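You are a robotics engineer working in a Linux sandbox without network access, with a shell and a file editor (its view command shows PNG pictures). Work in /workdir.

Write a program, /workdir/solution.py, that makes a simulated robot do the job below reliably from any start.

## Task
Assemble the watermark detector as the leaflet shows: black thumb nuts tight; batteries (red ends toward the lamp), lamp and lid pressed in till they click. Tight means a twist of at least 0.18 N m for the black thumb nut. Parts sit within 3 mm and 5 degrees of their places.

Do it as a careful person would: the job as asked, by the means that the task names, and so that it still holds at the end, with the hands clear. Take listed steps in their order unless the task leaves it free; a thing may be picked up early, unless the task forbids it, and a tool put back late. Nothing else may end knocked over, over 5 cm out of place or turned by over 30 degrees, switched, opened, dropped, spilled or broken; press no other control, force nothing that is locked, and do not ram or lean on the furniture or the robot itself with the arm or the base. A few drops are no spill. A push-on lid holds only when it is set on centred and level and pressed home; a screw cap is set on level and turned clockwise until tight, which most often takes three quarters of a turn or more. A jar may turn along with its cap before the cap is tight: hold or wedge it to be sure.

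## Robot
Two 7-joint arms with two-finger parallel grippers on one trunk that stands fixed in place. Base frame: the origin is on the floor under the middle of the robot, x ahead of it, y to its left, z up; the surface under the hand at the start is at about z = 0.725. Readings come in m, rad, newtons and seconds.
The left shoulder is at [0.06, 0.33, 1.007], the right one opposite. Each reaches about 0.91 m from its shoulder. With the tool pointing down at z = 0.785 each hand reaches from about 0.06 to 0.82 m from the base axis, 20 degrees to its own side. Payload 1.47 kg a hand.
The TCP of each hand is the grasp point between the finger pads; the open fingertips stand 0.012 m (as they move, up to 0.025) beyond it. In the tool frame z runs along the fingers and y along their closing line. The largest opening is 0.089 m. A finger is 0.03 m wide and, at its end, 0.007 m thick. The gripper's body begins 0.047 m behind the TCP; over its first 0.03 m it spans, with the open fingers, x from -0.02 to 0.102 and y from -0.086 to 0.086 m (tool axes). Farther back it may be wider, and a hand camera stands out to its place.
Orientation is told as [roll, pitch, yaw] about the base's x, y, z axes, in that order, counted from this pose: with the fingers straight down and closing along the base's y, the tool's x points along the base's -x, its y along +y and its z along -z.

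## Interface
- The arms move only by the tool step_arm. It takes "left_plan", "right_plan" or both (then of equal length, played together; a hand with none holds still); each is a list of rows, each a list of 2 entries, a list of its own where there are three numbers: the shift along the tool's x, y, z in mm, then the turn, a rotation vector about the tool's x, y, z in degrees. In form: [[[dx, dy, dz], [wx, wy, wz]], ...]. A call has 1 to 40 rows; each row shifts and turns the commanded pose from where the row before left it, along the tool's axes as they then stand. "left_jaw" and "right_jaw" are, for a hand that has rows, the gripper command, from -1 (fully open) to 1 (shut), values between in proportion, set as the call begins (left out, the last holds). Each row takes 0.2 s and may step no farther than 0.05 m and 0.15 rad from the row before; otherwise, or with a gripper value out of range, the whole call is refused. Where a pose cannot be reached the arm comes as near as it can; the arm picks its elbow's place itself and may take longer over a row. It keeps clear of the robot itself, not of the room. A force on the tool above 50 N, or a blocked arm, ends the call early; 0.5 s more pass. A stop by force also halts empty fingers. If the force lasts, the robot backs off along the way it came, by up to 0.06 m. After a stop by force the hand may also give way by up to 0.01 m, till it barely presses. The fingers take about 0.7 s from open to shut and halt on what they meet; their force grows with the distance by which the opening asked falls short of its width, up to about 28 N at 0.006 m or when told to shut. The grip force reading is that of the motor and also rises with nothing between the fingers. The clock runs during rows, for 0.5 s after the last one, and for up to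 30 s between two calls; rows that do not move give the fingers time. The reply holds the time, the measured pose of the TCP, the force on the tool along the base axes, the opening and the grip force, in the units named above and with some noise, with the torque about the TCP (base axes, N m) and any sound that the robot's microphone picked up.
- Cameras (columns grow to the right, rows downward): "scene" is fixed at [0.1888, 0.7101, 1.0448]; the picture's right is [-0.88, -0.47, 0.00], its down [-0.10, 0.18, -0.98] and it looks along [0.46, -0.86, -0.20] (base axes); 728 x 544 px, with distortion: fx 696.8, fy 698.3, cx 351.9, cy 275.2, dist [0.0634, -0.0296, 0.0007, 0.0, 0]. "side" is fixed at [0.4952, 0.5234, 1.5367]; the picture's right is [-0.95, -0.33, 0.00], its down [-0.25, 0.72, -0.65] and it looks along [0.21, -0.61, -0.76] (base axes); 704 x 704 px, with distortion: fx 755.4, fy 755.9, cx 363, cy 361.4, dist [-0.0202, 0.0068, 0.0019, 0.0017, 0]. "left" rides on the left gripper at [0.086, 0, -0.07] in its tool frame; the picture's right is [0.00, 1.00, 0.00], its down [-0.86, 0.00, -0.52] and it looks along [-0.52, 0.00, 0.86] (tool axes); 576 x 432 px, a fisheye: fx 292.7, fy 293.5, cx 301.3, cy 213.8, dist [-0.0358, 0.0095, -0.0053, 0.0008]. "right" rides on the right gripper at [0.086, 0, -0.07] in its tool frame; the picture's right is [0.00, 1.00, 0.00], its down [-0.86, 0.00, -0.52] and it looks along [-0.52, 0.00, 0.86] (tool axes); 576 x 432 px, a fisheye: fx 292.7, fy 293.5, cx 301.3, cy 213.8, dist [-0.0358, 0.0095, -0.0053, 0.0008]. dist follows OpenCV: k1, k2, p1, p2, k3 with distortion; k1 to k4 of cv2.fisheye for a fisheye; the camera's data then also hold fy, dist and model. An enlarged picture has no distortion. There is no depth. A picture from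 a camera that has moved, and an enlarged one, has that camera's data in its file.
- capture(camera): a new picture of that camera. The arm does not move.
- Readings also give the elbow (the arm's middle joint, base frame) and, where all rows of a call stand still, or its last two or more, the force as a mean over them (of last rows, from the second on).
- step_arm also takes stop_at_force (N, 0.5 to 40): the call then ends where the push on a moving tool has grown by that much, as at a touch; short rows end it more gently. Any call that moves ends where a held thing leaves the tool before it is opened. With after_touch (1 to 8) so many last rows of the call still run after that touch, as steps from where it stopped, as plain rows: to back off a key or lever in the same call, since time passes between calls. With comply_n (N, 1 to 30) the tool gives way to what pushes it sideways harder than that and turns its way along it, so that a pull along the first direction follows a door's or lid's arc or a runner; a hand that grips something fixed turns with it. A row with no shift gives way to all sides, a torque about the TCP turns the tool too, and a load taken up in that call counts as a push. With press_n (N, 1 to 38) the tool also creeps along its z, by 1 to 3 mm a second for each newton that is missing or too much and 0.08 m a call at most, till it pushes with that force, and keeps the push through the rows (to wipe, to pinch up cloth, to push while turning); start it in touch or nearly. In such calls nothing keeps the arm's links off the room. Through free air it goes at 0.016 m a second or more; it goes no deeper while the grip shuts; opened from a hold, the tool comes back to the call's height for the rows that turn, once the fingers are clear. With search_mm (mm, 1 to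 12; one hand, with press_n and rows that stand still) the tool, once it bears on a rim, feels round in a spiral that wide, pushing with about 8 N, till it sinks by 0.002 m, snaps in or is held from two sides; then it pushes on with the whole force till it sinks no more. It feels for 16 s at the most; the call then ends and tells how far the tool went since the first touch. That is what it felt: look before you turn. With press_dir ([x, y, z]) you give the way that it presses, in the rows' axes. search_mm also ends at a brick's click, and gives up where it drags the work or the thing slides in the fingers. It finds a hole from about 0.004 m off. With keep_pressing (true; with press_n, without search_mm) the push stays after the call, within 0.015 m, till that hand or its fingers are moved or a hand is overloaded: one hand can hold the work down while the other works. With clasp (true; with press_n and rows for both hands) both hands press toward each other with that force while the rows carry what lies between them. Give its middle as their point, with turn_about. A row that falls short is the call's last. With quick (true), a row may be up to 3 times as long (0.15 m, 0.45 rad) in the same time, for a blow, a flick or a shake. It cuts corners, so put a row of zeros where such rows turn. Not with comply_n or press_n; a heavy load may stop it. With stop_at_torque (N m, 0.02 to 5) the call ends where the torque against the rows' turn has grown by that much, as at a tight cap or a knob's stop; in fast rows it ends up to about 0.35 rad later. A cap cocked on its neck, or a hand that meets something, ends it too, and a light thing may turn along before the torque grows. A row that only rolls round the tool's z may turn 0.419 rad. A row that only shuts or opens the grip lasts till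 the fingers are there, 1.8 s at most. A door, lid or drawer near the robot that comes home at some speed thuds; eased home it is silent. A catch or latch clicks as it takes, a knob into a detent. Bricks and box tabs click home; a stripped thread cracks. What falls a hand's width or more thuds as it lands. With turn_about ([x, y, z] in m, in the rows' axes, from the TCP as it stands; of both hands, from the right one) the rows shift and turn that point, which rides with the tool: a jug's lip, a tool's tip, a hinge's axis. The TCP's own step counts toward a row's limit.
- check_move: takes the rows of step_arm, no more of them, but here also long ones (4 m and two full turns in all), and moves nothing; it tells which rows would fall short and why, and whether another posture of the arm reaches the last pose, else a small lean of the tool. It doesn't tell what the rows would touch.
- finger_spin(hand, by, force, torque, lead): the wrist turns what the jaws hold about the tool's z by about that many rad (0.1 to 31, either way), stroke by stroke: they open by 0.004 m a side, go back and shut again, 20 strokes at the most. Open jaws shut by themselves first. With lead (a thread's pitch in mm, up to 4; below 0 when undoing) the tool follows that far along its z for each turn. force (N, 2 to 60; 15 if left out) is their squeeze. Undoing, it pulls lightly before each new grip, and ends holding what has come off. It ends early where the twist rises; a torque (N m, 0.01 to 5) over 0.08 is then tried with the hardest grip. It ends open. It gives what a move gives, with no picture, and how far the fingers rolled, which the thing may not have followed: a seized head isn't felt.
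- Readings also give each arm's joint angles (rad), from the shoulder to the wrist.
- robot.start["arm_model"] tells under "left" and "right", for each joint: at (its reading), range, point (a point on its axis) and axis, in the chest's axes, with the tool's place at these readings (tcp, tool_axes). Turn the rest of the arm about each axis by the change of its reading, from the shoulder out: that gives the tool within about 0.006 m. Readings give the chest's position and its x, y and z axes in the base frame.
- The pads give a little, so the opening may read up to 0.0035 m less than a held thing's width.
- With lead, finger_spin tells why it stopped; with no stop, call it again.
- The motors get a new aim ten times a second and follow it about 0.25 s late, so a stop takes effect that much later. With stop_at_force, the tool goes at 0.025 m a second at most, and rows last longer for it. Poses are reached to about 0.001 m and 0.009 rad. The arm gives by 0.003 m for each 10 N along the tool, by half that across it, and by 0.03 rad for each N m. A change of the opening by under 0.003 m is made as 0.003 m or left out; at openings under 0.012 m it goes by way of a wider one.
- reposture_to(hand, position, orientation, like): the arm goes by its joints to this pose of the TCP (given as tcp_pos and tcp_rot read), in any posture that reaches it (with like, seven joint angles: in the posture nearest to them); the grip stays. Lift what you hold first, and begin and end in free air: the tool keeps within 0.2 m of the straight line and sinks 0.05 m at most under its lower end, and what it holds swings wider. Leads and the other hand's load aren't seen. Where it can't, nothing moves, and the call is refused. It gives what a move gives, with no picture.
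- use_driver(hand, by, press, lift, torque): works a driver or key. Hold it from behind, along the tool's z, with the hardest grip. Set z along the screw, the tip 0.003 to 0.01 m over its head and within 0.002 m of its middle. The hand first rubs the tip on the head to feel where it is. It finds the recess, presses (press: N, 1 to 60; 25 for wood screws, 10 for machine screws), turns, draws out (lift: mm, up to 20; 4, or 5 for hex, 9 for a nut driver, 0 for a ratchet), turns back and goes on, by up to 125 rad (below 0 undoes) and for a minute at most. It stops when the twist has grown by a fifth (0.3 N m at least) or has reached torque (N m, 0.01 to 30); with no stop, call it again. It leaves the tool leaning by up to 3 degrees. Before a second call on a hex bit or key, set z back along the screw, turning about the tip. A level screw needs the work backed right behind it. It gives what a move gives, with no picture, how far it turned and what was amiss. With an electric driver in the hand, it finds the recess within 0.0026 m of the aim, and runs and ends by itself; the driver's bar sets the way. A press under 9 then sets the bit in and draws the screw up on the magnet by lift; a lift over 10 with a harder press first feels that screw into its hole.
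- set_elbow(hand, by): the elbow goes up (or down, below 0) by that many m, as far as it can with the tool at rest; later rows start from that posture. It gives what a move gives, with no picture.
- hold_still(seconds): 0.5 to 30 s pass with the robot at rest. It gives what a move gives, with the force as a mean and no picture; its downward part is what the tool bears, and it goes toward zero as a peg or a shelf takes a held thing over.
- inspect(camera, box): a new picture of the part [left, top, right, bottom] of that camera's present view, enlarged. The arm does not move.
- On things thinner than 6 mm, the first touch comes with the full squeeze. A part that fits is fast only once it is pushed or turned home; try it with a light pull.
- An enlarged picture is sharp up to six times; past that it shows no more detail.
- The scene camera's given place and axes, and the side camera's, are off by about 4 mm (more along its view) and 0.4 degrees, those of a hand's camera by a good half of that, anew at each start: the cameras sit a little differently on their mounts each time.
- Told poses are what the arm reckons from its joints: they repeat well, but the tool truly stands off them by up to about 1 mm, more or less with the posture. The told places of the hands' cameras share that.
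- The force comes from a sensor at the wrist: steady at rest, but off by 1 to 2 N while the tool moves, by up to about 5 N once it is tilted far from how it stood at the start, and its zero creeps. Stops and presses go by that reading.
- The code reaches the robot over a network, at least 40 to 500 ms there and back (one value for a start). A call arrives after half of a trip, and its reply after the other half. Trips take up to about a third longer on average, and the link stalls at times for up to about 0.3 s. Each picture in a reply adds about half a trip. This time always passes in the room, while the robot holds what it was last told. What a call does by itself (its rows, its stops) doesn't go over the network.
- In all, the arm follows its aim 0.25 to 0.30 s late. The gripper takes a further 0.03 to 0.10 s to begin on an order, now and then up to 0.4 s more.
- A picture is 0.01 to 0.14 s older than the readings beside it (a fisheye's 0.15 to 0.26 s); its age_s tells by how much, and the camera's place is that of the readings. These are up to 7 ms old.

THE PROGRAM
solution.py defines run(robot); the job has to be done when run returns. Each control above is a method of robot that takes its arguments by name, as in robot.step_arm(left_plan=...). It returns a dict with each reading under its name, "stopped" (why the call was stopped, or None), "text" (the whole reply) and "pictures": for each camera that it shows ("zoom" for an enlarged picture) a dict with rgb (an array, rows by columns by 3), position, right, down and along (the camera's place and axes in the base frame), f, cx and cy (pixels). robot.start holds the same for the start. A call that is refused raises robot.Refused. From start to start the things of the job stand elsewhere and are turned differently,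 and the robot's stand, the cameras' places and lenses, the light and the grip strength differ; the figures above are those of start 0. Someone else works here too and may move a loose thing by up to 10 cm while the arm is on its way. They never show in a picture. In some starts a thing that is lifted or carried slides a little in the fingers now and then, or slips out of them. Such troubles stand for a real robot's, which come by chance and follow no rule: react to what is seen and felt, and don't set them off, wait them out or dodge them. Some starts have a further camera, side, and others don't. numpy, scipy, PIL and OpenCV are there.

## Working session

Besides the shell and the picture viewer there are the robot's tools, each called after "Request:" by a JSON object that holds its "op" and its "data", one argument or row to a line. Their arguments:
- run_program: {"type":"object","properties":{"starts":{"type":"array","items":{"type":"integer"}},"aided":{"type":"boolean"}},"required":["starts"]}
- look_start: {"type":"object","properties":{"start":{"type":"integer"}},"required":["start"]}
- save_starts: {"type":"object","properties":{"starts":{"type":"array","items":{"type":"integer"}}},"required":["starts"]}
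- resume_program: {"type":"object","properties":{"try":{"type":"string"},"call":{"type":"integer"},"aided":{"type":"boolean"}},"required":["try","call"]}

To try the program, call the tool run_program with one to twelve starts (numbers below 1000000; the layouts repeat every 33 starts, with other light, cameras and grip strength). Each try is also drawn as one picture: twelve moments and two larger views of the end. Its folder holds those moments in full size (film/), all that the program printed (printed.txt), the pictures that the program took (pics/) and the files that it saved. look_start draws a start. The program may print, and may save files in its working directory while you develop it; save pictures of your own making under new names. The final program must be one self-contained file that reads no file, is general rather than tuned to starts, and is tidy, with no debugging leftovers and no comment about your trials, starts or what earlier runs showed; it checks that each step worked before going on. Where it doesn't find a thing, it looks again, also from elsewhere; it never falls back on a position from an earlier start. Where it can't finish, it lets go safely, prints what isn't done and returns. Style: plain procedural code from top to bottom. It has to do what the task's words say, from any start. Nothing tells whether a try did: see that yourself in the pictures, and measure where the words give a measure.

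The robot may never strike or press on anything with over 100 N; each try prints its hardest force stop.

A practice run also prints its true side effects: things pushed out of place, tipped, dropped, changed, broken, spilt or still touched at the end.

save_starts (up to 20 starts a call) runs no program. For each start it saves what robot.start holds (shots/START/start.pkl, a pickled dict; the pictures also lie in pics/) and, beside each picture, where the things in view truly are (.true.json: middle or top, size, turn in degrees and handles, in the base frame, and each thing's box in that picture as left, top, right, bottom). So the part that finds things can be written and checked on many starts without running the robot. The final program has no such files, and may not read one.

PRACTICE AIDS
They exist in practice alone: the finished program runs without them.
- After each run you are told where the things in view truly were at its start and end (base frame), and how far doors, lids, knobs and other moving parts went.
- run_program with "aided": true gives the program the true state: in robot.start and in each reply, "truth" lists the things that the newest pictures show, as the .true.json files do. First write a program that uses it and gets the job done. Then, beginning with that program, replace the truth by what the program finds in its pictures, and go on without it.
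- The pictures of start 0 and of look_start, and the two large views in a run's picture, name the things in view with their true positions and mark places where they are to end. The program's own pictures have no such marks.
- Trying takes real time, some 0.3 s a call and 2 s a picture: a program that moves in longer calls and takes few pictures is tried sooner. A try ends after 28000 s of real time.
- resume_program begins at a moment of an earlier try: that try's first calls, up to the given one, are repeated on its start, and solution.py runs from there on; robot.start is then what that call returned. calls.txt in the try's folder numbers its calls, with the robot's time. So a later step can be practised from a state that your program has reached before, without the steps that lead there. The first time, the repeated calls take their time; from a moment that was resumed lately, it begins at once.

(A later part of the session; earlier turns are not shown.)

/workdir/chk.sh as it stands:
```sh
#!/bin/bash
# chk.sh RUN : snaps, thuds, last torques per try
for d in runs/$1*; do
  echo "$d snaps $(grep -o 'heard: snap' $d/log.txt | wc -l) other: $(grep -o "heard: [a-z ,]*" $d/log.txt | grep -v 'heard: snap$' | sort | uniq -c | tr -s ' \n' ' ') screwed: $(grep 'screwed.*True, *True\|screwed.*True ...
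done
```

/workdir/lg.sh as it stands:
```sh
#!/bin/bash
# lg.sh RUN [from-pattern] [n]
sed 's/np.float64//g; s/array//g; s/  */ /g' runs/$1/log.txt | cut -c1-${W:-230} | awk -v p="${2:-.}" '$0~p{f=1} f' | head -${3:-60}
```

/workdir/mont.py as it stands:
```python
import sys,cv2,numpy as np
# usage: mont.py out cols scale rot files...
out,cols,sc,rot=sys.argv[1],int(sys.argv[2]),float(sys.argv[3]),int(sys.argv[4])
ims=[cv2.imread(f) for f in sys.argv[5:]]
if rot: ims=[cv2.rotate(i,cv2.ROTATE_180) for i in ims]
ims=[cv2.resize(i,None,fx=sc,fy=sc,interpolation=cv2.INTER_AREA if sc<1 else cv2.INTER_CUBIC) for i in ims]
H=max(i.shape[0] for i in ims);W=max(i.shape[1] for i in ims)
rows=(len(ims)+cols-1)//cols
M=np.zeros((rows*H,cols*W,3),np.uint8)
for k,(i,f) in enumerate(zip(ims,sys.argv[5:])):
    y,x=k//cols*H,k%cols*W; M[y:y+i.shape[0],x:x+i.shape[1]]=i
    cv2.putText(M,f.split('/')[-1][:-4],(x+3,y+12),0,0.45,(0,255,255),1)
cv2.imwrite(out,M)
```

Request:
{"op": "run_program", "data": {
  "starts": [173,174,175,176,177,178,179,180,181,182,183,184]
}}

```text
start 173: the program ran to its end; ended at 994 s after 543 calls; force stops 0; side effects: none; picture: runs/038_start173/film.png
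truly, at the start (base frame, m): detector base middle [0.671, -0.03, 0.758], turned -3.0 degrees; stamp plate middle [0.649, -0.132, 0.729], turned -71.0 degrees; clear acrylic block middle [0.55, -0.134, 0.735], turned -111.0 degrees; blue clamp frame middle [0.755, -0.203, 0.74], turned -99.0 degrees; green filter slide middle [0.778, 0.071, 0.756], turned -107.0 degrees; black thumb nut middle [0.598, -0.251, 0.731], turned 180.0 degrees; black thumb nut middle [0.622, -0.322, 0.731], turned -121.0 degrees; orange lamp plug middle [0.656, 0.197, 0.741], turned -78.0 degrees; battery middle [0.681, 0.32, 0.736], turned -88.0 degrees; battery middle [0.733, 0.322, 0.736], turned -88.0 degrees; grey battery lid middle [0.598, 0.116, 0.734], turned -63.0 degrees; battery rest middle [0.706, 0.321, 0.729], turned -88.0 degrees; filter holder middle [0.778, 0.071, 0.735], turned -17.0 degrees; orange index tab middle [0.62, -0.405, 0.738], turned -99.0 degrees
truly, at the end (base frame, m): detector base middle [0.615, -0.032, 0.758], turned -4.0 degrees; stamp plate middle [0.678, -0.035, 0.751], turned -4.0 degrees; clear acrylic block middle [0.677, -0.035, 0.765], turned -4.0 degrees; blue clamp frame middle [0.678, -0.036, 0.778], turned -3.0 degrees; green filter slide middle [0.639, -0.033, 0.768], turned 176.0 degrees; black thumb nut middle [0.68, 0.001, 0.787], turned 135.0 degrees; black thumb nut middle [0.675, -0.072, 0.787], turned -125.0 degrees; orange lamp plug middle [0.616, -0.032, 0.763], turned -4.0 degrees; battery middle [0.555, -0.018, 0.754], turned -4.0 degrees; battery middle [0.553, -0.037, 0.754], turned -4.0 degrees; grey battery lid middle [0.554, -0.028, 0.756], turned -4.0 degrees; green index tab middle [0.62, -0.47, 0.738], turned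 -88.0 degrees; orange index tab middle [0.62, -0.405, 0.738], turned -99.0 degrees; comb rail middle [0.69, -0.543, 0.759], turned 0.0 degrees; red index tab middle [0.695, -0.47, 0.738], turned -83.0 degrees; purple index tab middle [0.695, -0.405, 0.738], turned -81.0 degrees
[813 p7] Trouble: the left hand was stopped on its way (stopped in row 7 (left hand): the held thing left the tool; the commanded pose is now the measured one)
[989 p10] The detector is assembled.

start 174: the program ran to its end; ended at 1093 s after 548 calls; force stops 0; side effects: none; picture: runs/038_start174/film.png
truly, at the start (base frame, m): detector base middle [0.699, -0.095, 0.758], turned 90.0 degrees; stamp plate middle [0.564, -0.258, 0.729], turned -69.0 degrees; clear acrylic block middle [0.491, -0.286, 0.735], turned -96.0 degrees; blue clamp frame middle [0.716, -0.283, 0.74], turned -98.0 degrees; green filter slide middle [0.744, 0.122, 0.756], turned -76.0 degrees; black thumb nut middle [0.52, -0.186, 0.731], turned -121.0 degrees; black thumb nut middle [0.576, -0.4, 0.731], turned -160.0 degrees; orange lamp plug middle [0.67, 0.091, 0.741], turned -81.0 degrees; battery middle [0.835, 0.165, 0.736], turned -58.0 degrees; battery middle [0.879, 0.192, 0.736], turned -58.0 degrees; grey battery lid middle [0.592, 0.193, 0.734], turned -5.0 degrees; filter holder middle [0.744, 0.122, 0.735], turned 14.0 degrees; battery rest middle [0.856, 0.178, 0.729], turned -58.0 degrees; frame rest middle [0.716, -0.283, 0.731], turned -98.0 degrees; orange index tab middle [0.57, -0.505, 0.738], turned -99.0 degrees; purple index tab middle [0.645, -0.505, 0.738], turned -81.0 degrees
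truly, at the end (base frame, m): detector base middle [0.6, -0.058, 0.758], turned 106.0 degrees; stamp plate middle [0.583, 0.002, 0.751], turned -74.0 degrees; clear acrylic block middle [0.583, 0.002, 0.765], turned -74.0 degrees; blue clamp frame middle [0.583, 0.002, 0.778], turned -74.0 degrees; green filter slide middle [0.593, -0.036, 0.768], turned -74.0 degrees; black thumb nut middle [0.547, -0.008, 0.787], turned -86.0 degrees; black thumb nut middle [0.618, 0.012, 0.787], turned 67.0 degrees; orange lamp plug middle [0.599, -0.058, 0.763], turned 106.0 degrees; battery middle [0.625, -0.115, 0.754], turned 105.0 degrees; battery middle [0.607, -0.12, 0.754], turned 106.0 degrees; grey battery lid middle [0.616, -0.117, 0.756], turned -74.0 degrees; orange index tab middle [0.57, -0.505, 0.738], turned -99.0 degrees; green index tab middle [0.57, -0.57, 0.738], turned -88.0 degrees; purple index tab middle [0.645, -0.505, 0.738], turned -81.0 degrees; red index tab middle [0.645, -0.57, 0.738], turned -83.0 degrees; comb rail middle [0.64, -0.643, 0.759], turned 0.0 degrees
[1089 p10] The detector is assembled.

start 175: the program ran to its end; ended at 1068 s after 526 calls; force stops 0; side effects: none; picture: runs/038_start175/film.png
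truly, at the start (base frame, m): detector base middle [0.546, 0.094, 0.758], turned 104.0 degrees; stamp plate middle [0.499, -0.108, 0.729], turned -66.0 degrees; clear acrylic block middle [0.602, -0.236, 0.735], turned -134.0 degrees; blue clamp frame middle [0.67, -0.101, 0.74], turned -91.0 degrees; green filter slide middle [0.76, 0.24, 0.756], turned -85.0 degrees; black thumb nut middle [0.704, -0.19, 0.731], turned 55.0 degrees; black thumb nut middle [0.703, 0.02, 0.731], turned -74.0 degrees; orange lamp plug middle [0.693, 0.175, 0.741], turned -92.0 degrees; battery middle [0.647, 0.341, 0.736], turned -102.0 degrees; battery middle [0.697, 0.329, 0.736], turned -102.0 degrees; grey battery lid middle [0.536, 0.318, 0.734], turned -27.0 degrees; battery rest middle [0.671, 0.335, 0.729], turned -102.0 degrees; frame rest middle [0.67, -0.101, 0.731], turned -91.0 degrees; filter holder middle [0.76, 0.24, 0.735], turned 5.0 degrees; orange index tab middle [0.52, -0.355, 0.738], turned -99.0 degrees; purple index tab middle [0.595, -0.355, 0.738], turned -81.0 degrees
truly, at the end (base frame, m): detector base middle [0.546, 0.094, 0.758], turned 104.0 degrees; stamp plate middle [0.531, 0.155, 0.751], turned -76.0 degrees; clear acrylic block middle [0.531, 0.155, 0.765], turned 104.0 degrees; blue clamp frame middle [0.532, 0.154, 0.778], turned -76.0 degrees; green filter slide middle [0.54, 0.117, 0.768], turned -76.0 degrees; black thumb nut middle [0.567, 0.164, 0.787], turned -14.0 degrees; black thumb nut middle [0.495, 0.146, 0.787], turned -40.0 degrees; orange lamp plug middle [0.546, 0.095, 0.763], turned 104.0 degrees; battery middle [0.57, 0.037, 0.754], turned 104.0 degrees; battery middle [0.552, 0.033, 0.754], turned 104.0 degrees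; grey battery lid middle [0.561, 0.035, 0.758], turned -76.0 degrees; green index tab middle [0.52, -0.42, 0.738], turned -88.0 degrees; orange index tab middle [0.52, -0.355, 0.738], turned -99.0 degrees; comb rail middle [0.59, -0.493, 0.759], turned 0.0 degrees; comb rail middle [0.59, -0.537, 0.759], turned 0.0 degrees; red index tab middle [0.595, -0.42, 0.738], turned -83.0 degrees
[1063 p10] The detector is assembled.

start 176: the program ran to its end; ended at 1106 s after 603 calls; force stops 0; side effects: none; picture: runs/038_start176/film.png
truly, at the start (base frame, m): detector base middle [0.618, -0.06, 0.758], turned -180.0 degrees; stamp plate middle [0.605, -0.308, 0.729], turned -100.0 degrees; clear acrylic block middle [0.698, -0.358, 0.735], turned -82.0 degrees; blue clamp frame middle [0.699, -0.278, 0.74], turned -94.0 degrees; green filter slide middle [0.778, -0.004, 0.756], turned -104.0 degrees; black thumb nut middle [0.509, -0.174, 0.731], turned 120.0 degrees; black thumb nut middle [0.593, -0.21, 0.731], turned 125.0 degrees; orange lamp plug middle [0.75, 0.065, 0.741], turned -41.0 degrees; battery middle [0.69, 0.216, 0.736], turned -87.0 degrees; battery middle [0.742, 0.218, 0.736], turned -87.0 degrees; grey battery lid middle [0.526, 0.058, 0.734], turned 16.0 degrees; frame rest middle [0.699, -0.278, 0.731], turned -94.0 degrees; orange index tab middle [0.57, -0.505, 0.738], turned -99.0 degrees; purple index tab middle [0.645, -0.505, 0.738], turned -81.0 degrees; battery rest middle [0.715, 0.217, 0.729], turned -87.0 degrees; green index tab middle [0.57, -0.57, 0.738], turned -88.0 degrees
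truly, at the end (base frame, m): detector base middle [0.619, -0.044, 0.758], turned -120.0 degrees; stamp plate middle [0.587, -0.098, 0.751], turned -120.0 degrees; clear acrylic block middle [0.587, -0.098, 0.765], turned 60.0 degrees; blue clamp frame middle [0.586, -0.098, 0.778], turned 60.0 degrees; green filter slide middle [0.607, -0.064, 0.768], turned -120.0 degrees; black thumb nut middle [0.555, -0.079, 0.787], turned -11.0 degrees; black thumb nut middle [0.619, -0.117, 0.787], turned -62.0 degrees; orange lamp plug middle [0.619, -0.044, 0.763], turned -120.0 degrees; battery middle [0.642, 0.014, 0.754], turned -121.0 degrees; battery middle [0.658, 0.004, 0.754], turned -120.0 degrees; grey battery lid middle [0.65, 0.009, 0.758], turned -120.0 degrees; orange index tab middle [0.57, -0.505, 0.738], turned -99.0 degrees; green index tab middle [0.57, -0.57, 0.738], turned -88.0 degrees; purple index tab middle [0.645, -0.505, 0.738], turned -81.0 degrees; red index tab middle [0.645, -0.57, 0.738], turned -83.0 degrees; comb rail middle [0.64, -0.643, 0.759], turned 0.0 degrees
[120 p0] Trouble: the fingers did not close on the stamp plate
[128 p0] Trouble: the stamp plate is not where it was
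[1102 p10] The detector is assembled.

start 177: the program ran to its end; ended at 905 s after 516 calls; force stops 0; side effects: none; picture: runs/038_start177/film.png
truly, at the start (base frame, m): detector base middle [0.634, 0.043, 0.758], turned 76.0 degrees; stamp plate middle [0.5, -0.113, 0.729], turned -103.0 degrees; clear acrylic block middle [0.568, -0.236, 0.735], turned -82.0 degrees; blue clamp frame middle [0.732, -0.213, 0.74], turned -107.0 degrees; green filter slide middle [0.692, 0.235, 0.756], turned -86.0 degrees; black thumb nut middle [0.481, -0.219, 0.731], turned -127.0 degrees; black thumb nut middle [0.692, -0.33, 0.731], turned -82.0 degrees; orange lamp plug middle [0.597, 0.199, 0.741], turned -75.0 degrees; battery middle [0.707, 0.321, 0.736], turned -92.0 degrees; battery middle [0.759, 0.319, 0.736], turned -92.0 degrees; grey battery lid middle [0.541, 0.279, 0.734], turned -35.0 degrees; orange index tab middle [0.52, -0.405, 0.738], turned -99.0 degrees; purple index tab middle [0.595, -0.405, 0.738], turned -81.0 degrees; frame rest middle [0.732, -0.213, 0.731], turned -107.0 degrees; green index tab middle [0.52, -0.47, 0.738], turned -88.0 degrees; blue index tab middle [0.67, -0.405, 0.738], turned -98.0 degrees
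truly, at the end (base frame, m): detector base middle [0.556, 0.027, 0.758], turned -2.0 degrees; stamp plate middle [0.619, 0.025, 0.751], turned 178.0 degrees; clear acrylic block middle [0.619, 0.025, 0.765], turned 178.0 degrees; blue clamp frame middle [0.618, 0.025, 0.778], turned 179.0 degrees; green filter slide middle [0.58, 0.025, 0.768], turned -2.0 degrees; black thumb nut middle [0.617, -0.012, 0.787], turned 73.0 degrees; black thumb nut middle [0.619, 0.062, 0.787], turned -53.0 degrees; orange lamp plug middle [0.556, 0.027, 0.763], turned -2.0 degrees; battery middle [0.494, 0.019, 0.754], turned -2.0 degrees; battery middle [0.495, 0.038, 0.754], turned -1.0 degrees; grey battery lid middle [0.494, 0.028, 0.756], turned -2.0 degrees; green index tab middle [0.52, -0.47, 0.738], turned -88.0 degrees; orange index tab middle [0.52, -0.405, 0.738], turned -99.0 degrees; comb rail middle [0.59, -0.543, 0.759], turned 0.0 degrees; red index tab middle [0.595, -0.47, 0.738], turned -83.0 degrees; purple index tab middle [0.595, -0.405, 0.738], turned -81.0 degrees
[901 p10] The detector is assembled.

start 178: the program ran to its end; ended at 895 s after 546 calls; force stops 0; side effects: none; picture: runs/038_start178/film.png
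truly, at the start (base frame, m): detector base middle [0.559, 0.05, 0.758], turned -40.0 degrees; stamp plate middle [0.478, -0.177, 0.729], turned -50.0 degrees; clear acrylic block middle [0.49, -0.255, 0.735], turned -116.0 degrees; blue clamp frame middle [0.713, -0.126, 0.74], turned -107.0 degrees; green filter slide middle [0.726, 0.2, 0.756], turned -88.0 degrees; black thumb nut middle [0.662, -0.247, 0.731], turned -132.0 degrees; black thumb nut middle [0.726, -0.255, 0.731], turned 58.0 degrees; orange lamp plug middle [0.73, 0.077, 0.741], turned -87.0 degrees; battery middle [0.69, 0.269, 0.736], turned -66.0 degrees; battery middle [0.738, 0.29, 0.736], turned -66.0 degrees; grey battery lid middle [0.583, 0.318, 0.734], turned 35.0 degrees; frame rest middle [0.713, -0.126, 0.731], turned -107.0 degrees; battery rest middle [0.713, 0.279, 0.729], turned -66.0 degrees; orange index tab middle [0.52, -0.405, 0.738], turned -99.0 degrees; filter holder middle [0.726, 0.2, 0.735], turned 2.0 degrees; purple index tab middle [0.595, -0.405, 0.738], turned -82.0 degrees
truly, at the end (base frame, m): detector base middle [0.56, 0.051, 0.758], turned -40.0 degrees; stamp plate middle [0.608, 0.012, 0.751], turned -40.0 degrees; clear acrylic block middle [0.608, 0.011, 0.765], turned -39.0 degrees; blue clamp frame middle [0.608, 0.011, 0.778], turned -40.0 degrees; green filter slide middle [0.579, 0.036, 0.768], turned -40.0 degrees; black thumb nut middle [0.585, -0.017, 0.787], turned 33.0 degrees; black thumb nut middle [0.632, 0.04, 0.787], turned -155.0 degrees; orange lamp plug middle [0.561, 0.051, 0.763], turned -40.0 degrees; battery middle [0.519, 0.098, 0.754], turned -40.0 degrees; battery middle [0.507, 0.083, 0.754], turned -40.0 degrees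; grey battery lid middle [0.513, 0.09, 0.758], turned -39.0 degrees; green index tab middle [0.52, -0.47, 0.738], turned -88.0 degrees; orange index tab middle [0.52, -0.405, 0.738], turned -99.0 degrees; comb rail middle [0.59, -0.543, 0.759], turned 0.0 degrees; red index tab middle [0.595, -0.47, 0.738], turned -83.0 degrees; purple index tab middle [0.595, -0.405, 0.738], turned -82.0 degrees
[332 p4] Trouble: the black thumb nut is not where it was
[727 p7] Trouble: the left hand was stopped on its way (stopped in row 13 (left hand): the held thing left the tool; the commanded pose is now the measured one)
[892 p10] The detector is assembled.

start 179: the program ran to its end; ended at 1157 s after 547 calls; force stops 0; side effects: none; picture: runs/038_start179/film.png
truly, at the start (base frame, m): detector base middle [0.602, -0.037, 0.758], turned -177.0 degrees; stamp plate middle [0.623, -0.162, 0.729], turned -88.0 degrees; clear acrylic block middle [0.626, -0.254, 0.735], turned -108.0 degrees; blue clamp frame middle [0.729, -0.182, 0.74], turned -110.0 degrees; green filter slide middle [0.654, 0.077, 0.756], turned -108.0 degrees; black thumb nut middle [0.546, -0.191, 0.731], turned -54.0 degrees; black thumb nut middle [0.544, -0.246, 0.731], turned 98.0 degrees; orange lamp plug middle [0.778, 0.197, 0.741], turned -81.0 degrees; battery middle [0.64, 0.306, 0.736], turned -125.0 degrees; battery middle [0.683, 0.276, 0.736], turned -125.0 degrees; grey battery lid middle [0.523, 0.095, 0.734], turned 84.0 degrees; orange index tab middle [0.57, -0.405, 0.738], turned -99.0 degrees; frame rest middle [0.729, -0.182, 0.731], turned -110.0 degrees; purple index tab middle [0.645, -0.405, 0.738], turned -81.0 degrees; battery rest middle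 [0.661, 0.292, 0.729], turned -125.0 degrees; filter holder middle [0.654, 0.077, 0.735], turned -18.0 degrees
truly, at the end (base frame, m): detector base middle [0.601, -0.037, 0.758], turned -177.0 degrees; stamp plate middle [0.54, -0.041, 0.751], turned 3.0 degrees; clear acrylic block middle [0.539, -0.041, 0.765], turned 3.0 degrees; blue clamp frame middle [0.539, -0.041, 0.778], turned 4.0 degrees; green filter slide middle [0.578, -0.039, 0.768], turned 3.0 degrees; black thumb nut middle [0.537, -0.004, 0.787], turned 118.0 degrees; black thumb nut middle [0.541, -0.078, 0.787], turned 5.0 degrees; orange lamp plug middle [0.601, -0.037, 0.763], turned -177.0 degrees; battery middle [0.663, -0.043, 0.754], turned -177.0 degrees; battery middle [0.662, -0.024, 0.754], turned -177.0 degrees; grey battery lid middle [0.663, -0.034, 0.756], turned 3.0 degrees; green index tab middle [0.57, -0.47, 0.738], turned -88.0 degrees; orange index tab middle [0.57, -0.405, 0.738], turned -99.0 degrees; comb rail middle [0.64, -0.543, 0.759], turned 0.0 degrees; red index tab middle [0.645, -0.47, 0.738], turned -83.0 degrees; purple index tab middle [0.645, -0.405, 0.738], turned -81.0 degrees
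[162 p1] Trouble: the clear acrylic block is not where it was
[1152 p10] The detector is assembled.

start 180: the program ran to its end; ended at 966 s after 530 calls; force stops 0; side effects: none; picture: runs/038_start180/film.png
truly, at the start (base frame, m): detector base middle [0.641, -0.069, 0.758], turned 157.0 degrees; stamp plate middle [0.474, -0.084, 0.729], turned -101.0 degrees; clear acrylic block middle [0.662, -0.312, 0.735], turned -116.0 degrees; blue clamp frame middle [0.68, -0.229, 0.74], turned -80.0 degrees; green filter slide middle [0.704, 0.139, 0.756], turned -69.0 degrees; black thumb nut middle [0.469, -0.326, 0.731], turned 39.0 degrees; black thumb nut middle [0.566, -0.302, 0.731], turned -13.0 degrees; orange lamp plug middle [0.594, 0.118, 0.741], turned -33.0 degrees; battery middle [0.612, 0.263, 0.736], turned -86.0 degrees; battery middle [0.664, 0.266, 0.736], turned -86.0 degrees; grey battery lid middle [0.463, 0.047, 0.734], turned -164.0 degrees; orange index tab middle [0.52, -0.455, 0.738], turned -99.0 degrees; frame rest middle [0.68, -0.229, 0.731], turned -80.0 degrees
truly, at the end (base frame, m): detector base middle [0.621, -0.049, 0.758], turned -113.0 degrees; stamp plate middle [0.597, -0.107, 0.751], turned 67.0 degrees; clear acrylic block middle [0.597, -0.107, 0.765], turned -113.0 degrees; blue clamp frame middle [0.598, -0.106, 0.778], turned 67.0 degrees; green filter slide middle [0.612, -0.07, 0.768], turned -113.0 degrees; black thumb nut middle [0.563, -0.092, 0.787], turned 156.0 degrees; black thumb nut middle [0.631, -0.121, 0.787], turned -153.0 degrees; orange lamp plug middle [0.621, -0.049, 0.763], turned -113.0 degrees; battery middle [0.637, 0.011, 0.754], turned -113.0 degrees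; battery middle [0.654, 0.004, 0.754], turned -113.0 degrees; grey battery lid middle [0.646, 0.007, 0.756], turned -113.0 degrees; orange index tab middle [0.52, -0.455, 0.738], turned -99.0 degrees; green index tab middle [0.52, -0.52, 0.738], turned -88.0 degrees; purple index tab middle [0.595, -0.455, 0.738], turned -81.0 degrees; red index tab middle [0.595, -0.52, 0.738], turned -83.0 degrees; comb rail middle [0.59, -0.593, 0.759], turned 0.0 degrees
[147 p1] Trouble: the fingers did not close on the clear acrylic block
[157 p1] Trouble: the clear acrylic block is not where it was
[961 p10] The detector is assembled.

start 181: the program ran to its end; ended at 1201 s after 741 calls; force stops 0; side effects: none; picture: runs/038_start181/film.png
truly, at the start (base frame, m): detector base middle [0.458, 0.016, 0.758], turned -77.0 degrees; stamp plate middle [0.516, -0.155, 0.729], turned -83.0 degrees; clear acrylic block middle [0.504, -0.3, 0.735], turned -103.0 degrees; blue clamp frame middle [0.67, -0.182, 0.74], turned -105.0 degrees; green filter slide middle [0.657, 0.23, 0.756], turned -99.0 degrees; black thumb nut middle [0.574, -0.312, 0.731], turned 7.0 degrees; black thumb nut middle [0.697, -0.315, 0.731], turned -42.0 degrees; orange lamp plug middle [0.589, 0.217, 0.741], turned -33.0 degrees; battery middle [0.61, 0.316, 0.736], turned -101.0 degrees; battery middle [0.661, 0.306, 0.736], turned -101.0 degrees; grey battery lid middle [0.643, 0.036, 0.734], turned 67.0 degrees; filter holder middle [0.657, 0.23, 0.735], turned -9.0 degrees; orange index tab middle [0.47, -0.405, 0.738], turned -99.0 degrees; battery rest middle [0.634, 0.311, 0.729], turned -101.0 degrees; purple index tab middle [0.545, -0.405, 0.738], turned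 -81.0 degrees; frame rest middle [0.67, -0.182, 0.731], turned -105.0 degrees
truly, at the end (base frame, m): detector base middle [0.456, 0.017, 0.758], turned -76.0 degrees; stamp plate middle [0.471, -0.044, 0.751], turned -76.0 degrees; clear acrylic block middle [0.47, -0.044, 0.765], turned -76.0 degrees; blue clamp frame middle [0.471, -0.044, 0.778], turned -76.0 degrees; green filter slide middle [0.461, -0.006, 0.768], turned 104.0 degrees; black thumb nut middle [0.435, -0.053, 0.787], turned -117.0 degrees; black thumb nut middle [0.507, -0.035, 0.787], turned -98.0 degrees; orange lamp plug middle [0.456, 0.016, 0.763], turned -76.0 degrees; battery middle [0.432, 0.074, 0.754], turned -76.0 degrees; battery middle [0.45, 0.079, 0.754], turned -76.0 degrees; grey battery lid middle [0.441, 0.076, 0.758], turned -76.0 degrees; green index tab middle [0.47, -0.47, 0.738], turned -88.0 degrees; orange index tab middle [0.47, -0.405, 0.738], turned -99.0 degrees; comb rail middle [0.54, -0.543, 0.759], turned 0.0 degrees; red index tab middle [0.545, -0.47, 0.738], turned -83.0 degrees; purple index tab middle [0.545, -0.405, 0.738], turned -81.0 degrees
[1064 p8] Trouble: the battery does not go into its seat
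[1197 p10] The detector is assembled.

start 182: the program ran to its end; ended at 992 s after 496 calls; force stops 0; side effects: none; picture: runs/038_start182/film.png
truly, at the start (base frame, m): detector base middle [0.661, 0.052, 0.758], turned 89.0 degrees; stamp plate middle [0.503, -0.09, 0.729], turned -82.0 degrees; clear acrylic block middle [0.584, -0.235, 0.735], turned -95.0 degrees; blue clamp frame middle [0.696, -0.213, 0.74], turned -105.0 degrees; green filter slide middle [0.733, 0.205, 0.756], turned -106.0 degrees; black thumb nut middle [0.526, 0.078, 0.731], turned -67.0 degrees; black thumb nut middle [0.468, -0.299, 0.731], turned 103.0 degrees; orange lamp plug middle [0.597, 0.222, 0.741], turned -92.0 degrees; battery middle [0.638, 0.296, 0.736], turned -88.0 degrees; battery middle [0.69, 0.298, 0.736], turned -88.0 degrees; grey battery lid middle [0.512, 0.176, 0.734], turned 110.0 degrees; frame rest middle [0.696, -0.213, 0.731], turned -105.0 degrees; orange index tab middle [0.52, -0.405, 0.738], turned -99.0 degrees; purple index tab middle [0.595, -0.405, 0.738], turned -81.0 degrees; battery rest middle [0.663, 0.297, 0.729], turned -88.0 degrees; green index tab middle [0.52, -0.47, 0.738], turned -88.0 degrees
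truly, at the end (base frame, m): detector base middle [0.624, 0.057, 0.758], turned 102.0 degrees; stamp plate middle [0.612, 0.118, 0.751], turned 102.0 degrees; clear acrylic block middle [0.612, 0.118, 0.765], turned -78.0 degrees; blue clamp frame middle [0.612, 0.119, 0.778], turned -78.0 degrees; green filter slide middle [0.62, 0.08, 0.768], turned -79.0 degrees; black thumb nut middle [0.648, 0.126, 0.787], turned -68.0 degrees; black thumb nut middle [0.576, 0.111, 0.787], turned -172.0 degrees; orange lamp plug middle [0.624, 0.058, 0.763], turned 101.0 degrees; battery middle [0.646, -0.001, 0.754], turned 102.0 degrees; battery middle [0.628, -0.005, 0.754], turned 101.0 degrees; grey battery lid middle [0.637, -0.003, 0.758], turned 102.0 degrees; green index tab middle [0.52, -0.47, 0.738], turned -88.0 degrees; orange index tab middle [0.52, -0.405, 0.738], turned -99.0 degrees; comb rail middle [0.59, -0.543, 0.759], turned 0.0 degrees; red index tab middle [0.595, -0.47, 0.738], turned -83.0 degrees; purple index tab middle [0.595, -0.405, 0.738], turned -81.0 degrees
[987 p10] The detector is assembled.

start 183: the program ran to its end; ended at 855 s after 498 calls; force stops 0; side effects: none; picture: runs/038_start183/film.png
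truly, at the start (base frame, m): detector base middle [0.505, 0.053, 0.758], turned 93.0 degrees; stamp plate middle [0.507, -0.099, 0.729], turned -70.0 degrees; clear acrylic block middle [0.453, -0.228, 0.735], turned -81.0 degrees; blue clamp frame middle [0.665, -0.139, 0.74], turned -62.0 degrees; green filter slide middle [0.65, 0.233, 0.756], turned -66.0 degrees; black thumb nut middle [0.684, 0.047, 0.731], turned 171.0 degrees; black thumb nut middle [0.566, -0.234, 0.731], turned -180.0 degrees; orange lamp plug middle [0.479, 0.211, 0.741], turned -66.0 degrees; battery middle [0.621, 0.343, 0.736], turned -93.0 degrees; battery middle [0.672, 0.34, 0.736], turned -93.0 degrees; grey battery lid middle [0.499, 0.327, 0.734], turned 91.0 degrees; orange index tab middle [0.47, -0.355, 0.738], turned -99.0 degrees; frame rest middle [0.665, -0.139, 0.731], turned -62.0 degrees; purple index tab middle [0.545, -0.355, 0.738], turned -81.0 degrees; blue index tab middle [0.62, -0.355, 0.738], turned -98.0 degrees; green index tab middle [0.47, -0.42, 0.738], turned -88.0 degrees
truly, at the end (base frame, m): detector base middle [0.506, 0.054, 0.758], turned 91.0 degrees; stamp plate middle [0.506, 0.117, 0.751], turned -89.0 degrees; clear acrylic block middle [0.505, 0.117, 0.765], turned -89.0 degrees; blue clamp frame middle [0.505, 0.117, 0.778], turned -89.0 degrees; green filter slide middle [0.506, 0.078, 0.768], turned 91.0 degrees; black thumb nut middle [0.468, 0.116, 0.787], turned -5.0 degrees; black thumb nut middle [0.542, 0.117, 0.787], turned 72.0 degrees; orange lamp plug middle [0.506, 0.055, 0.763], turned 91.0 degrees; battery middle [0.498, -0.007, 0.754], turned 91.0 degrees; battery middle [0.517, -0.007, 0.754], turned 91.0 degrees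; grey battery lid middle [0.507, -0.007, 0.756], turned 91.0 degrees; green index tab middle [0.47, -0.42, 0.738], turned -88.0 degrees; orange index tab middle [0.47, -0.355, 0.738], turned -99.0 degrees; comb rail middle [0.54, -0.493, 0.759], turned 0.0 degrees; comb rail middle [0.54, -0.537, 0.759], turned 0.0 degrees; red index tab middle [0.545, -0.42, 0.738], turned -83.0 degrees
[850 p10] The detector is assembled.

start 184: the program ran to its end; ended at 1296 s after 582 calls; force stops 0; side effects: none; picture: runs/038_start184/film.png
truly, at the start (base frame, m): detector base middle [0.621, -0.033, 0.758], turned 6.0 degrees; stamp plate middle [0.63, -0.183, 0.729], turned -110.0 degrees; clear acrylic block middle [0.527, -0.21, 0.735], turned -92.0 degrees; blue clamp frame middle [0.725, -0.194, 0.74], turned -88.0 degrees; green filter slide middle [0.669, 0.111, 0.756], turned -90.0 degrees; black thumb nut middle [0.776, -0.307, 0.731], turned -130.0 degrees; black thumb nut middle [0.787, 0.132, 0.731], turned 174.0 degrees; orange lamp plug middle [0.75, 0.178, 0.741], turned -98.0 degrees; battery middle [0.694, 0.276, 0.736], turned -93.0 degrees; battery middle [0.746, 0.273, 0.736], turned -93.0 degrees; grey battery lid middle [0.533, 0.284, 0.734], turned 125.0 degrees; frame rest middle [0.725, -0.194, 0.731], turned -88.0 degrees; orange index tab middle [0.57, -0.405, 0.738], turned -99.0 degrees; filter holder middle [0.669, 0.111, 0.735], turned 0.0 degrees
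truly, at the end (base frame, m): detector base middle [0.622, -0.029, 0.758], turned 5.0 degrees; stamp plate middle [0.684, -0.024, 0.751], turned -175.0 degrees; clear acrylic block middle [0.684, -0.025, 0.765], turned -175.0 degrees; blue clamp frame middle [0.684, -0.025, 0.778], turned 5.0 degrees; green filter slide middle [0.645, -0.027, 0.768], turned -175.0 degrees; black thumb nut middle [0.687, -0.061, 0.787], turned -108.0 degrees; black thumb nut middle [0.681, 0.012, 0.787], turned -147.0 degrees; orange lamp plug middle [0.622, -0.029, 0.763], turned 5.0 degrees; battery middle [0.561, -0.044, 0.754], turned 5.0 degrees; battery middle [0.56, -0.025, 0.754], turned 4.0 degrees; grey battery lid middle [0.561, -0.034, 0.756], turned 5.0 degrees; green index tab middle [0.57, -0.47, 0.738], turned -88.0 degrees; orange index tab middle [0.57, -0.405, 0.738], turned -99.0 degrees; comb rail middle [0.64, -0.543, 0.759], turned 0.0 degrees; red index tab middle [0.645, -0.47, 0.738], turned -83.0 degrees; purple index tab middle [0.645, -0.405, 0.738], turned -82.0 degrees
[1291 p10] The detector is assembled.
```

```bash
cd /workdir; ./chk.sh 038; W=250 ./lg.sh 038_start181 'STEP [7]' 300 | grep -v '  *play left\|  *play right' | sed 's/T \[[^]]*\] gap/gap/; s/base \[.*//' | cut -c1-190 | awk 'NR<16 || (NR>34 && NR<56)'
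```

```text
runs/038_start173 snaps 4 other:  screwed: 6.28/True 9.02/True 0.03/True  lowers 19 real 1088
runs/038_start174 snaps 4 other:  screwed: 9.49/True 7.24/True 0.15/True  lowers 19 real 1170
runs/038_start175 snaps 4 other:  screwed: 7.56/True 6.59/True 0.00/True  lowers 20 real 1119
runs/038_start176 snaps 4 other:  screwed: 5.02/True 5.95/True 0.05/True  lowers 22 real 1217
runs/038_start177 snaps 4 other:  screwed: 5.50/True 5.65/True 0.08/True  lowers 16 real 1029
runs/038_start178 snaps 4 other:  1 heard: thud  screwed: 5.58/True 6.02/True 0.06/True  lowers 17 real 1018
runs/038_start179 snaps 4 other:  screwed: 7.77/True 6.54/True 0.03/True  lowers 17 real 1188
runs/038_start180 snaps 4 other:  screwed: 5.48/True 4.75/True 0.03/True  lowers 16 real 1030
runs/038_start181 snaps 4 other:  screwed: 6.16/True 7.36/True 0.38/True 0.24/True  lowers 42 real 1291
runs/038_start182 snaps 4 other:  screwed: 10.07/True 4.43/True 0.11/True  lowers 14 real 1105
runs/038_start183 snaps 4 other:  screwed: 5.26/True 4.66/True 0.26/True 0.04/True  lowers 17 real 977.
runs/038_start184 snaps 4 other:  screwed: 7.88/True 4.30/True 0.14/True  lowers 20 real 1330
[852 #518] STEP 7 battery
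[852 #518] CHECKPOINT 7 call 518
[852 #518] way ('left', (0.66), 'w', 50, 'grip', ([ 0. , 4.31, 22.73, -119.28, -119.28, -15.7 ]), 'part', ([612.78, 317.22, 736. ]), 'goal', None)
[852 #518] calibrated left ['right', 'left'] [-0.46 0.17 3.09 -0.03 0.07 0.05]
[856 #520] sight v080_sight battery [0.86 0.87 0.79] at [610.04 316.38 736.51] -101 base None
[864 #525] closed tcp [614.2 315.2 758.8] F [0.7, -0.5, 0.1] gap 0.05 gf 28.0 j7 -0.44
[872 #528] measure v081_measure battery [0.92 0.9 0.91 0.34 0.32] at [435.17 74.75 792.93] -78 base 0.93 held [-0.21 1.02 -0.11 -0.06 0.1 0.1 ] 
[874 #530] measure v082_measure battery [0.94 0.94 0.94 0.94 0.27] at [434.04 75.33 772.04] -78 base 0.92 held [-0.24 0.85 -0.06 0.13 0.1 -0.09] 
[876 #532] measure v083_measure battery [0.92 0.92 0.92 0.34 0.22] at [437.12 74.4 766.98] -78 base 0.86 held [-0.34 0.91 -0.04 0.21 0.1 -0.2 ] 
[882 #536] lowered True (0.0094,) tcp [445.7 77.5 779.4] F [0.8, -1.1, -2.3] gap 0.05 gf 27.8 j7 -1.21 [ 0.07 -0.66 4.4 -0.18 -0.13 0.2 ]
[888 #540] seat_height 4.5277 v084_seat battery [0.88 0.89 0.89 0.88 0.1 ] at [436.47 74.45 758.77] -78 base 0.88
[888 #540] calibrated left ['right', 'left'] [-0.46 0.17 3.09 -0.03 0.07 0.05]
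[898 #543] lowered True (0.0206, 20, 0.001) tcp [437.8 74.9 785.5] F [0.2, 0.2, 1.8] gap 0.0 gf 19.6 j7 -1.23 
[900 #544] STEP 8 battery
[900 #544] CHECKPOINT 8 call 544
[992 #614] lowered True (0.0094,) tcp [459.2 81.5 779.1] F [1.1, -1.1, 0.4] gap 0.05 gf 27.5 j7 -1.19 [-0.77 0.53 6.75 0.08 -0.12 0.02]
[994 #617] measure v095_measure battery [0.89 0.91 0.92 0.54 0.08] at [451.52 77.87 764.4 ] -77 base 0.9 held [ 1.84 0.64 -1.82 -0.04 0.18 0.07] 
[1004 #624] lowered True (0.0094,) tcp [459.3 81.2 779.3] F [0.7, -0.1, 0.8] gap 0.05 gf 27.7 j7 -1.19 [-0.12 1.04 7.24 0.19 -0.15 -0.17]
[1006 #627] measure v096_measure battery [0.87 0.51 0.86 0.42 0.42] at [452.2 78.23 765.66] -77 base 0.94 held [ 2.01 0.4 -1.81 -0.04 0.18 0.06] 
[1011 #630] lowered True (0.0094,) tcp [460. 81.1 779.3] F [0.0, 0.1, 0.4] gap 0.05 gf 27.9 j7 -1.18 [-0.28 1.81 7.19 -0.21 0.02 -0.17]
[1014 #633] measure v097_measure battery [0.84 0.89 0.9 0.54 0.13] at [451.06 77.17 764.18] -77 base 0.95 held [ 1.61 0.37 -1.81 0.01 0.18 0. ] 
[1023 #640] lowered True (0.0094,) tcp [458.8 80.8 779.2] F [1.1, -0.3, 0.8] gap 0.05 gf 28.1 j7 -1.19 [-0.29 0.25 6.85 0.19 -0.17 -0.09]
[1026 #643] measure v098_measure battery [0.88 0.9 0.88 0.55 0.11] at [450.53 78.21 764.8 ] -77 base 0.88 held [ 1.58 0.51 -1.81 -0.05 0.18 0.07] 
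[1035 #650] lowered True (0.0094,) tcp [458.9 81.2 779.1] F [0.4, -0.8, 0.5] gap 0.05 gf 28.0 j7 -1.18 [-0.49 1.14 6.8 -0.21 -0.05 0.01]
[1038 #653] measure v099_measure battery [0.89 0.27 0.91 0.61 0.12] at [450.81 78.38 764.43] -76 base 0.93 held [ 1.48 0.73 -1.8 -0.01 0.18 0.03] 
[1041 #655] lowered True (0.0094,) tcp [458.2 81. 779.3] F [1.5, 1.7, 0.7] gap 0.05 gf 27.7 j7 -1.18 [-0.17 0.16 6.77 -0.1 0.1 0.1 ]
[1044 #658] measure v100_measure battery [0.86 0.9 0.9 0.47 0.09] at [449.84 76.94 764.46] -77 base 0.92 held [ 1.59 0.7 -1.79 -0.07 0.18 0.08] 
[1053 #665] lowered True (0.0094,) tcp [458. 81.2 779.2] F [0.3, -0.8, 0.8] gap 0.05 gf 28.2 j7 -1.19 [-0.4 0.55 6.95 -0.1 -0.07 0.35]
[1056 #668] measure v101_measure battery [0.86 0.93 0.93 0.51 0.08] at [450.13 77.61 764.63] -77 base 0.94 held [ 1.4 1.09 -1.79 -0.05 0.18 0.07] 
[1062 #673] lowered True (0.0094,) tcp [457.7 79.3 782.1] F [0.2, 0.1, -0.1] gap 0.05 gf 28.3 j7 -1.18 [ 1.59 -0.03 9.7 -0.1 0.12 -0.16]
[1064 #674] PRINT Trouble: the battery does not go into its seat
[1068 #676] PUT ASIDE tcp [457.2 78.7 874.6] F [0.2, -0.7, -0.3] gap 0.05 gf 27.7 j7 -0.98
[1078 #678] lowered True (0.035, 4, 0.003) tcp [567.9 88.6 753. ] F [0.2, -0.9, 0.5] gap 0.05 gf 27.6 j7 1.28 [ 19.72 112.88 -20.16 17.29 -31.92 -120.22]
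[1082 #680] STEP 8 battery
[1082 #680] way ('left', (0.59), 'w', 50, 'grip', ([ -0. , 4.31, 22.73, -119.28, 119.28, 15.7 ]), 'part', ([565.72, 85.71, 732. ]), 'goal', None)
[1082 #680] calibrated left ['right', 'left'] [-0.46 0.17 3.09 -0.03 0.07 0.05]
```

```bash
cd /workdir && W=250 ./lg.sh 038_start181 'STEP 8' 22 | sed 's/T \[[^]]*\] gap/gap/; s/base \[.*//' | cut -c1-200; grep -h 'lowered True (0.0094' runs/03[4678]*/log.txt | awk '{print $(NF-3)}' | tr -d '[]' | sort -n | tr '\n' ' '; python3 mont.py /tmp/m.png 3 0.8 0 runs/038_start181/v08[6-9]*.jpg runs/038_start181/v09[0-1]*.jpg
```

```text
[900 #544] STEP 8 battery
[900 #544] CHECKPOINT 8 call 544
[900 #544] way ('left', (1.64), 'w', 50, 'grip', ([ 0. , -3.2 , 21.09, -110.41, -110.41, -29.58]), 'part', ([664.93, 307.48, 736. ]), 'goal', None)
[900 #544] calibrated left ['right', 'left'] [-0.46 0.17 3.09 -0.03 0.07 0.05]
[904 #546] sight v085_sight battery [0.39 0.88 0.78 0.87] at [661.17 306.66 736.24] -100 base None
[913 #552] closed tcp [658.2 307.6 757.2] F [0.9, -0.2, 0.2] gap 0.05 gf 27.7 j7 -0.76
[921 #555] measure v086_measure battery [0.95 0.94 0.94 0.95 0.36] at [455.91 77.56 793.59] -78 base 0.96 held [ 0.03 1. -0. -0.01 0.09 0.02] 
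[923 #557] measure v087_measure battery [0.62 0.9 0.9 0.9 0.12] at [457.43 78.33 775.69] -78 base 0.97 held [ 1.86 0.55 -1.85 -0.05 0.18 0.08] 
[925 #559] measure v088_measure battery [0.88 0.51 0.77 0.42 0.11] at [456.06 78.02 767.49] -78 base 0.94 held [ 2.04 0.79 -1.85 -0.11 0.18 0.15] 
[934 #566] play left 5 {'stop_at_force': 5} tcp [461. 80.9 779.2] F [1.4, 0.0, 0.4] gap 0.05 gf 27.4 j7 -1.20 ['stopped in row 5 (left hand): the force on the tool changed by as much as was asked; the
[934 #566] lowered True (0.0094,) tcp [461. 80.9 779.2] F [1.4, 0.0, 0.4] gap 0.05 gf 27.4 j7 -1.20 [-0.05 0.7 6.76 0.08 -0.28 0.19]
[937 #569] measure v089_measure battery [0.87 0.43 0.91 0.91 0.38] at [452. 77.8 764.58] -78 base 0.94 held [ 2.37 0.79 -1.84 -0.07 0.18 0.11] 
[942 #572] play left 5 {'stop_at_force': 5} tcp [460.2 80.7 779. ] F [1.0, 0.0, 0.8] gap 0.05 gf 28.2 j7 -1.20 ['stopped in row 5 (left hand): the force on the tool changed by as much as was asked; th
[942 #572] lowered True (0.0094,) tcp [460.2 80.7 779. ] F [1.0, 0.0, 0.8] gap 0.05 gf 28.2 j7 -1.20 [-0.06 0.78 6.85 -0.33 0.05 -0.11]
[944 #575] measure v090_measure battery [0.87 0.46 0.91 0.45 0.45] at [451.01 77.6 763.62] -78 base 0.93 held [ 2.44 0.86 -1.83 -0.05 0.18 0.1 ] 
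[949 #578] play left 5 {'stop_at_force': 5} tcp [460.2 80.9 779.3] F [0.6, 0.0, 0.8] gap 0.05 gf 28.3 j7 -1.20 ['stopped in row 5 (left hand): the force on the tool changed by as much as was asked; th
[949 #578] lowered True (0.0094,) tcp [460.2 80.9 779.3] F [0.6, 0.0, 0.8] gap 0.05 gf 28.3 j7 -1.20 [-0.1 1.53 7.09 -0.32 0.06 0.11]
[952 #581] measure v091_measure battery [0.88 0.49 0.88 0.47 0.42] at [450.76 77.18 763.65] -77 base 0.94 held [ 1.89 0.74 -1.84 -0.04 0.18 0.08] 
[960 #587] play left 5 {'stop_at_force': 5} tcp [459.5 80.9 779.2] F [0.8, -0.7, 0.2] gap 0.05 gf 28.1 j7 -1.20 ['stopped in row 5 (left hand): the force on the tool changed by as much as was asked; t
[960 #587] lowered True (0.0094,) tcp [459.5 80.9 779.2] F [0.8, -0.7, 0.2] gap 0.05 gf 28.1 j7 -1.20 [-0.05 0.55 6.85 0.08 -0.27 0.19]
[962 #590] measure v092_measure battery [0.88 0.9 0.91 0.51 0.12] at [450.77 78.13 764.44] -78 base 0.96 held [ 1.16 0.64 -1.85 -0.05 0.18 0.09] 
[972 #597] play left 5 {'stop_at_force': 5} tcp [459.9 81.2 779.2] F [0.4, -0.6, 0.2] gap 0.05 gf 27.4 j7 -1.20 ['stopped in row 6 (left hand): the force on the tool changed by as much as was asked; t
-0.31 -0.29 -0.26 -0.18 -0.1 -0.09 -0.07 -0.01 0.04 0.13 0.19 0.22 0.29 4.29 4.36 4.43 4.45 4.47 4.47 4.49 4.49 4.52 4.54 4.58 4.59 4.61 4.61 4.68 4.72 4.72 4.73 4.75 4.76 4.78 4.78 4.8 4.83 4.86 4.88 4.91 5.03 5.03 5.03 5.04 5.05 5.08 5.1 5.1 5.12 5.17 5.21 5.23 5.24 5.25 5.27 5.27 5.28 5.32 5.32 5.37 5.4 5.41 5.43 5.44 5.69 5.85 5.86 5.88 5.88 5.89 5.98 6.01 6.05 6.18 6.25 6.43 6.43 6.51 6.75 6.76 6.78 6.8 6.85 6.85 6.85 6.89 6.89 6.91 6.92 6.95 7.05 7.09 7.09 7.09 7.17 7.18 7.19 7.21 7.24 7.27 7.32 7.39 7.41 7.43 7.47 7.52 7.62 7.77 7.85 7.88 8.09 8.11 9.37 9.7 10.29 
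```

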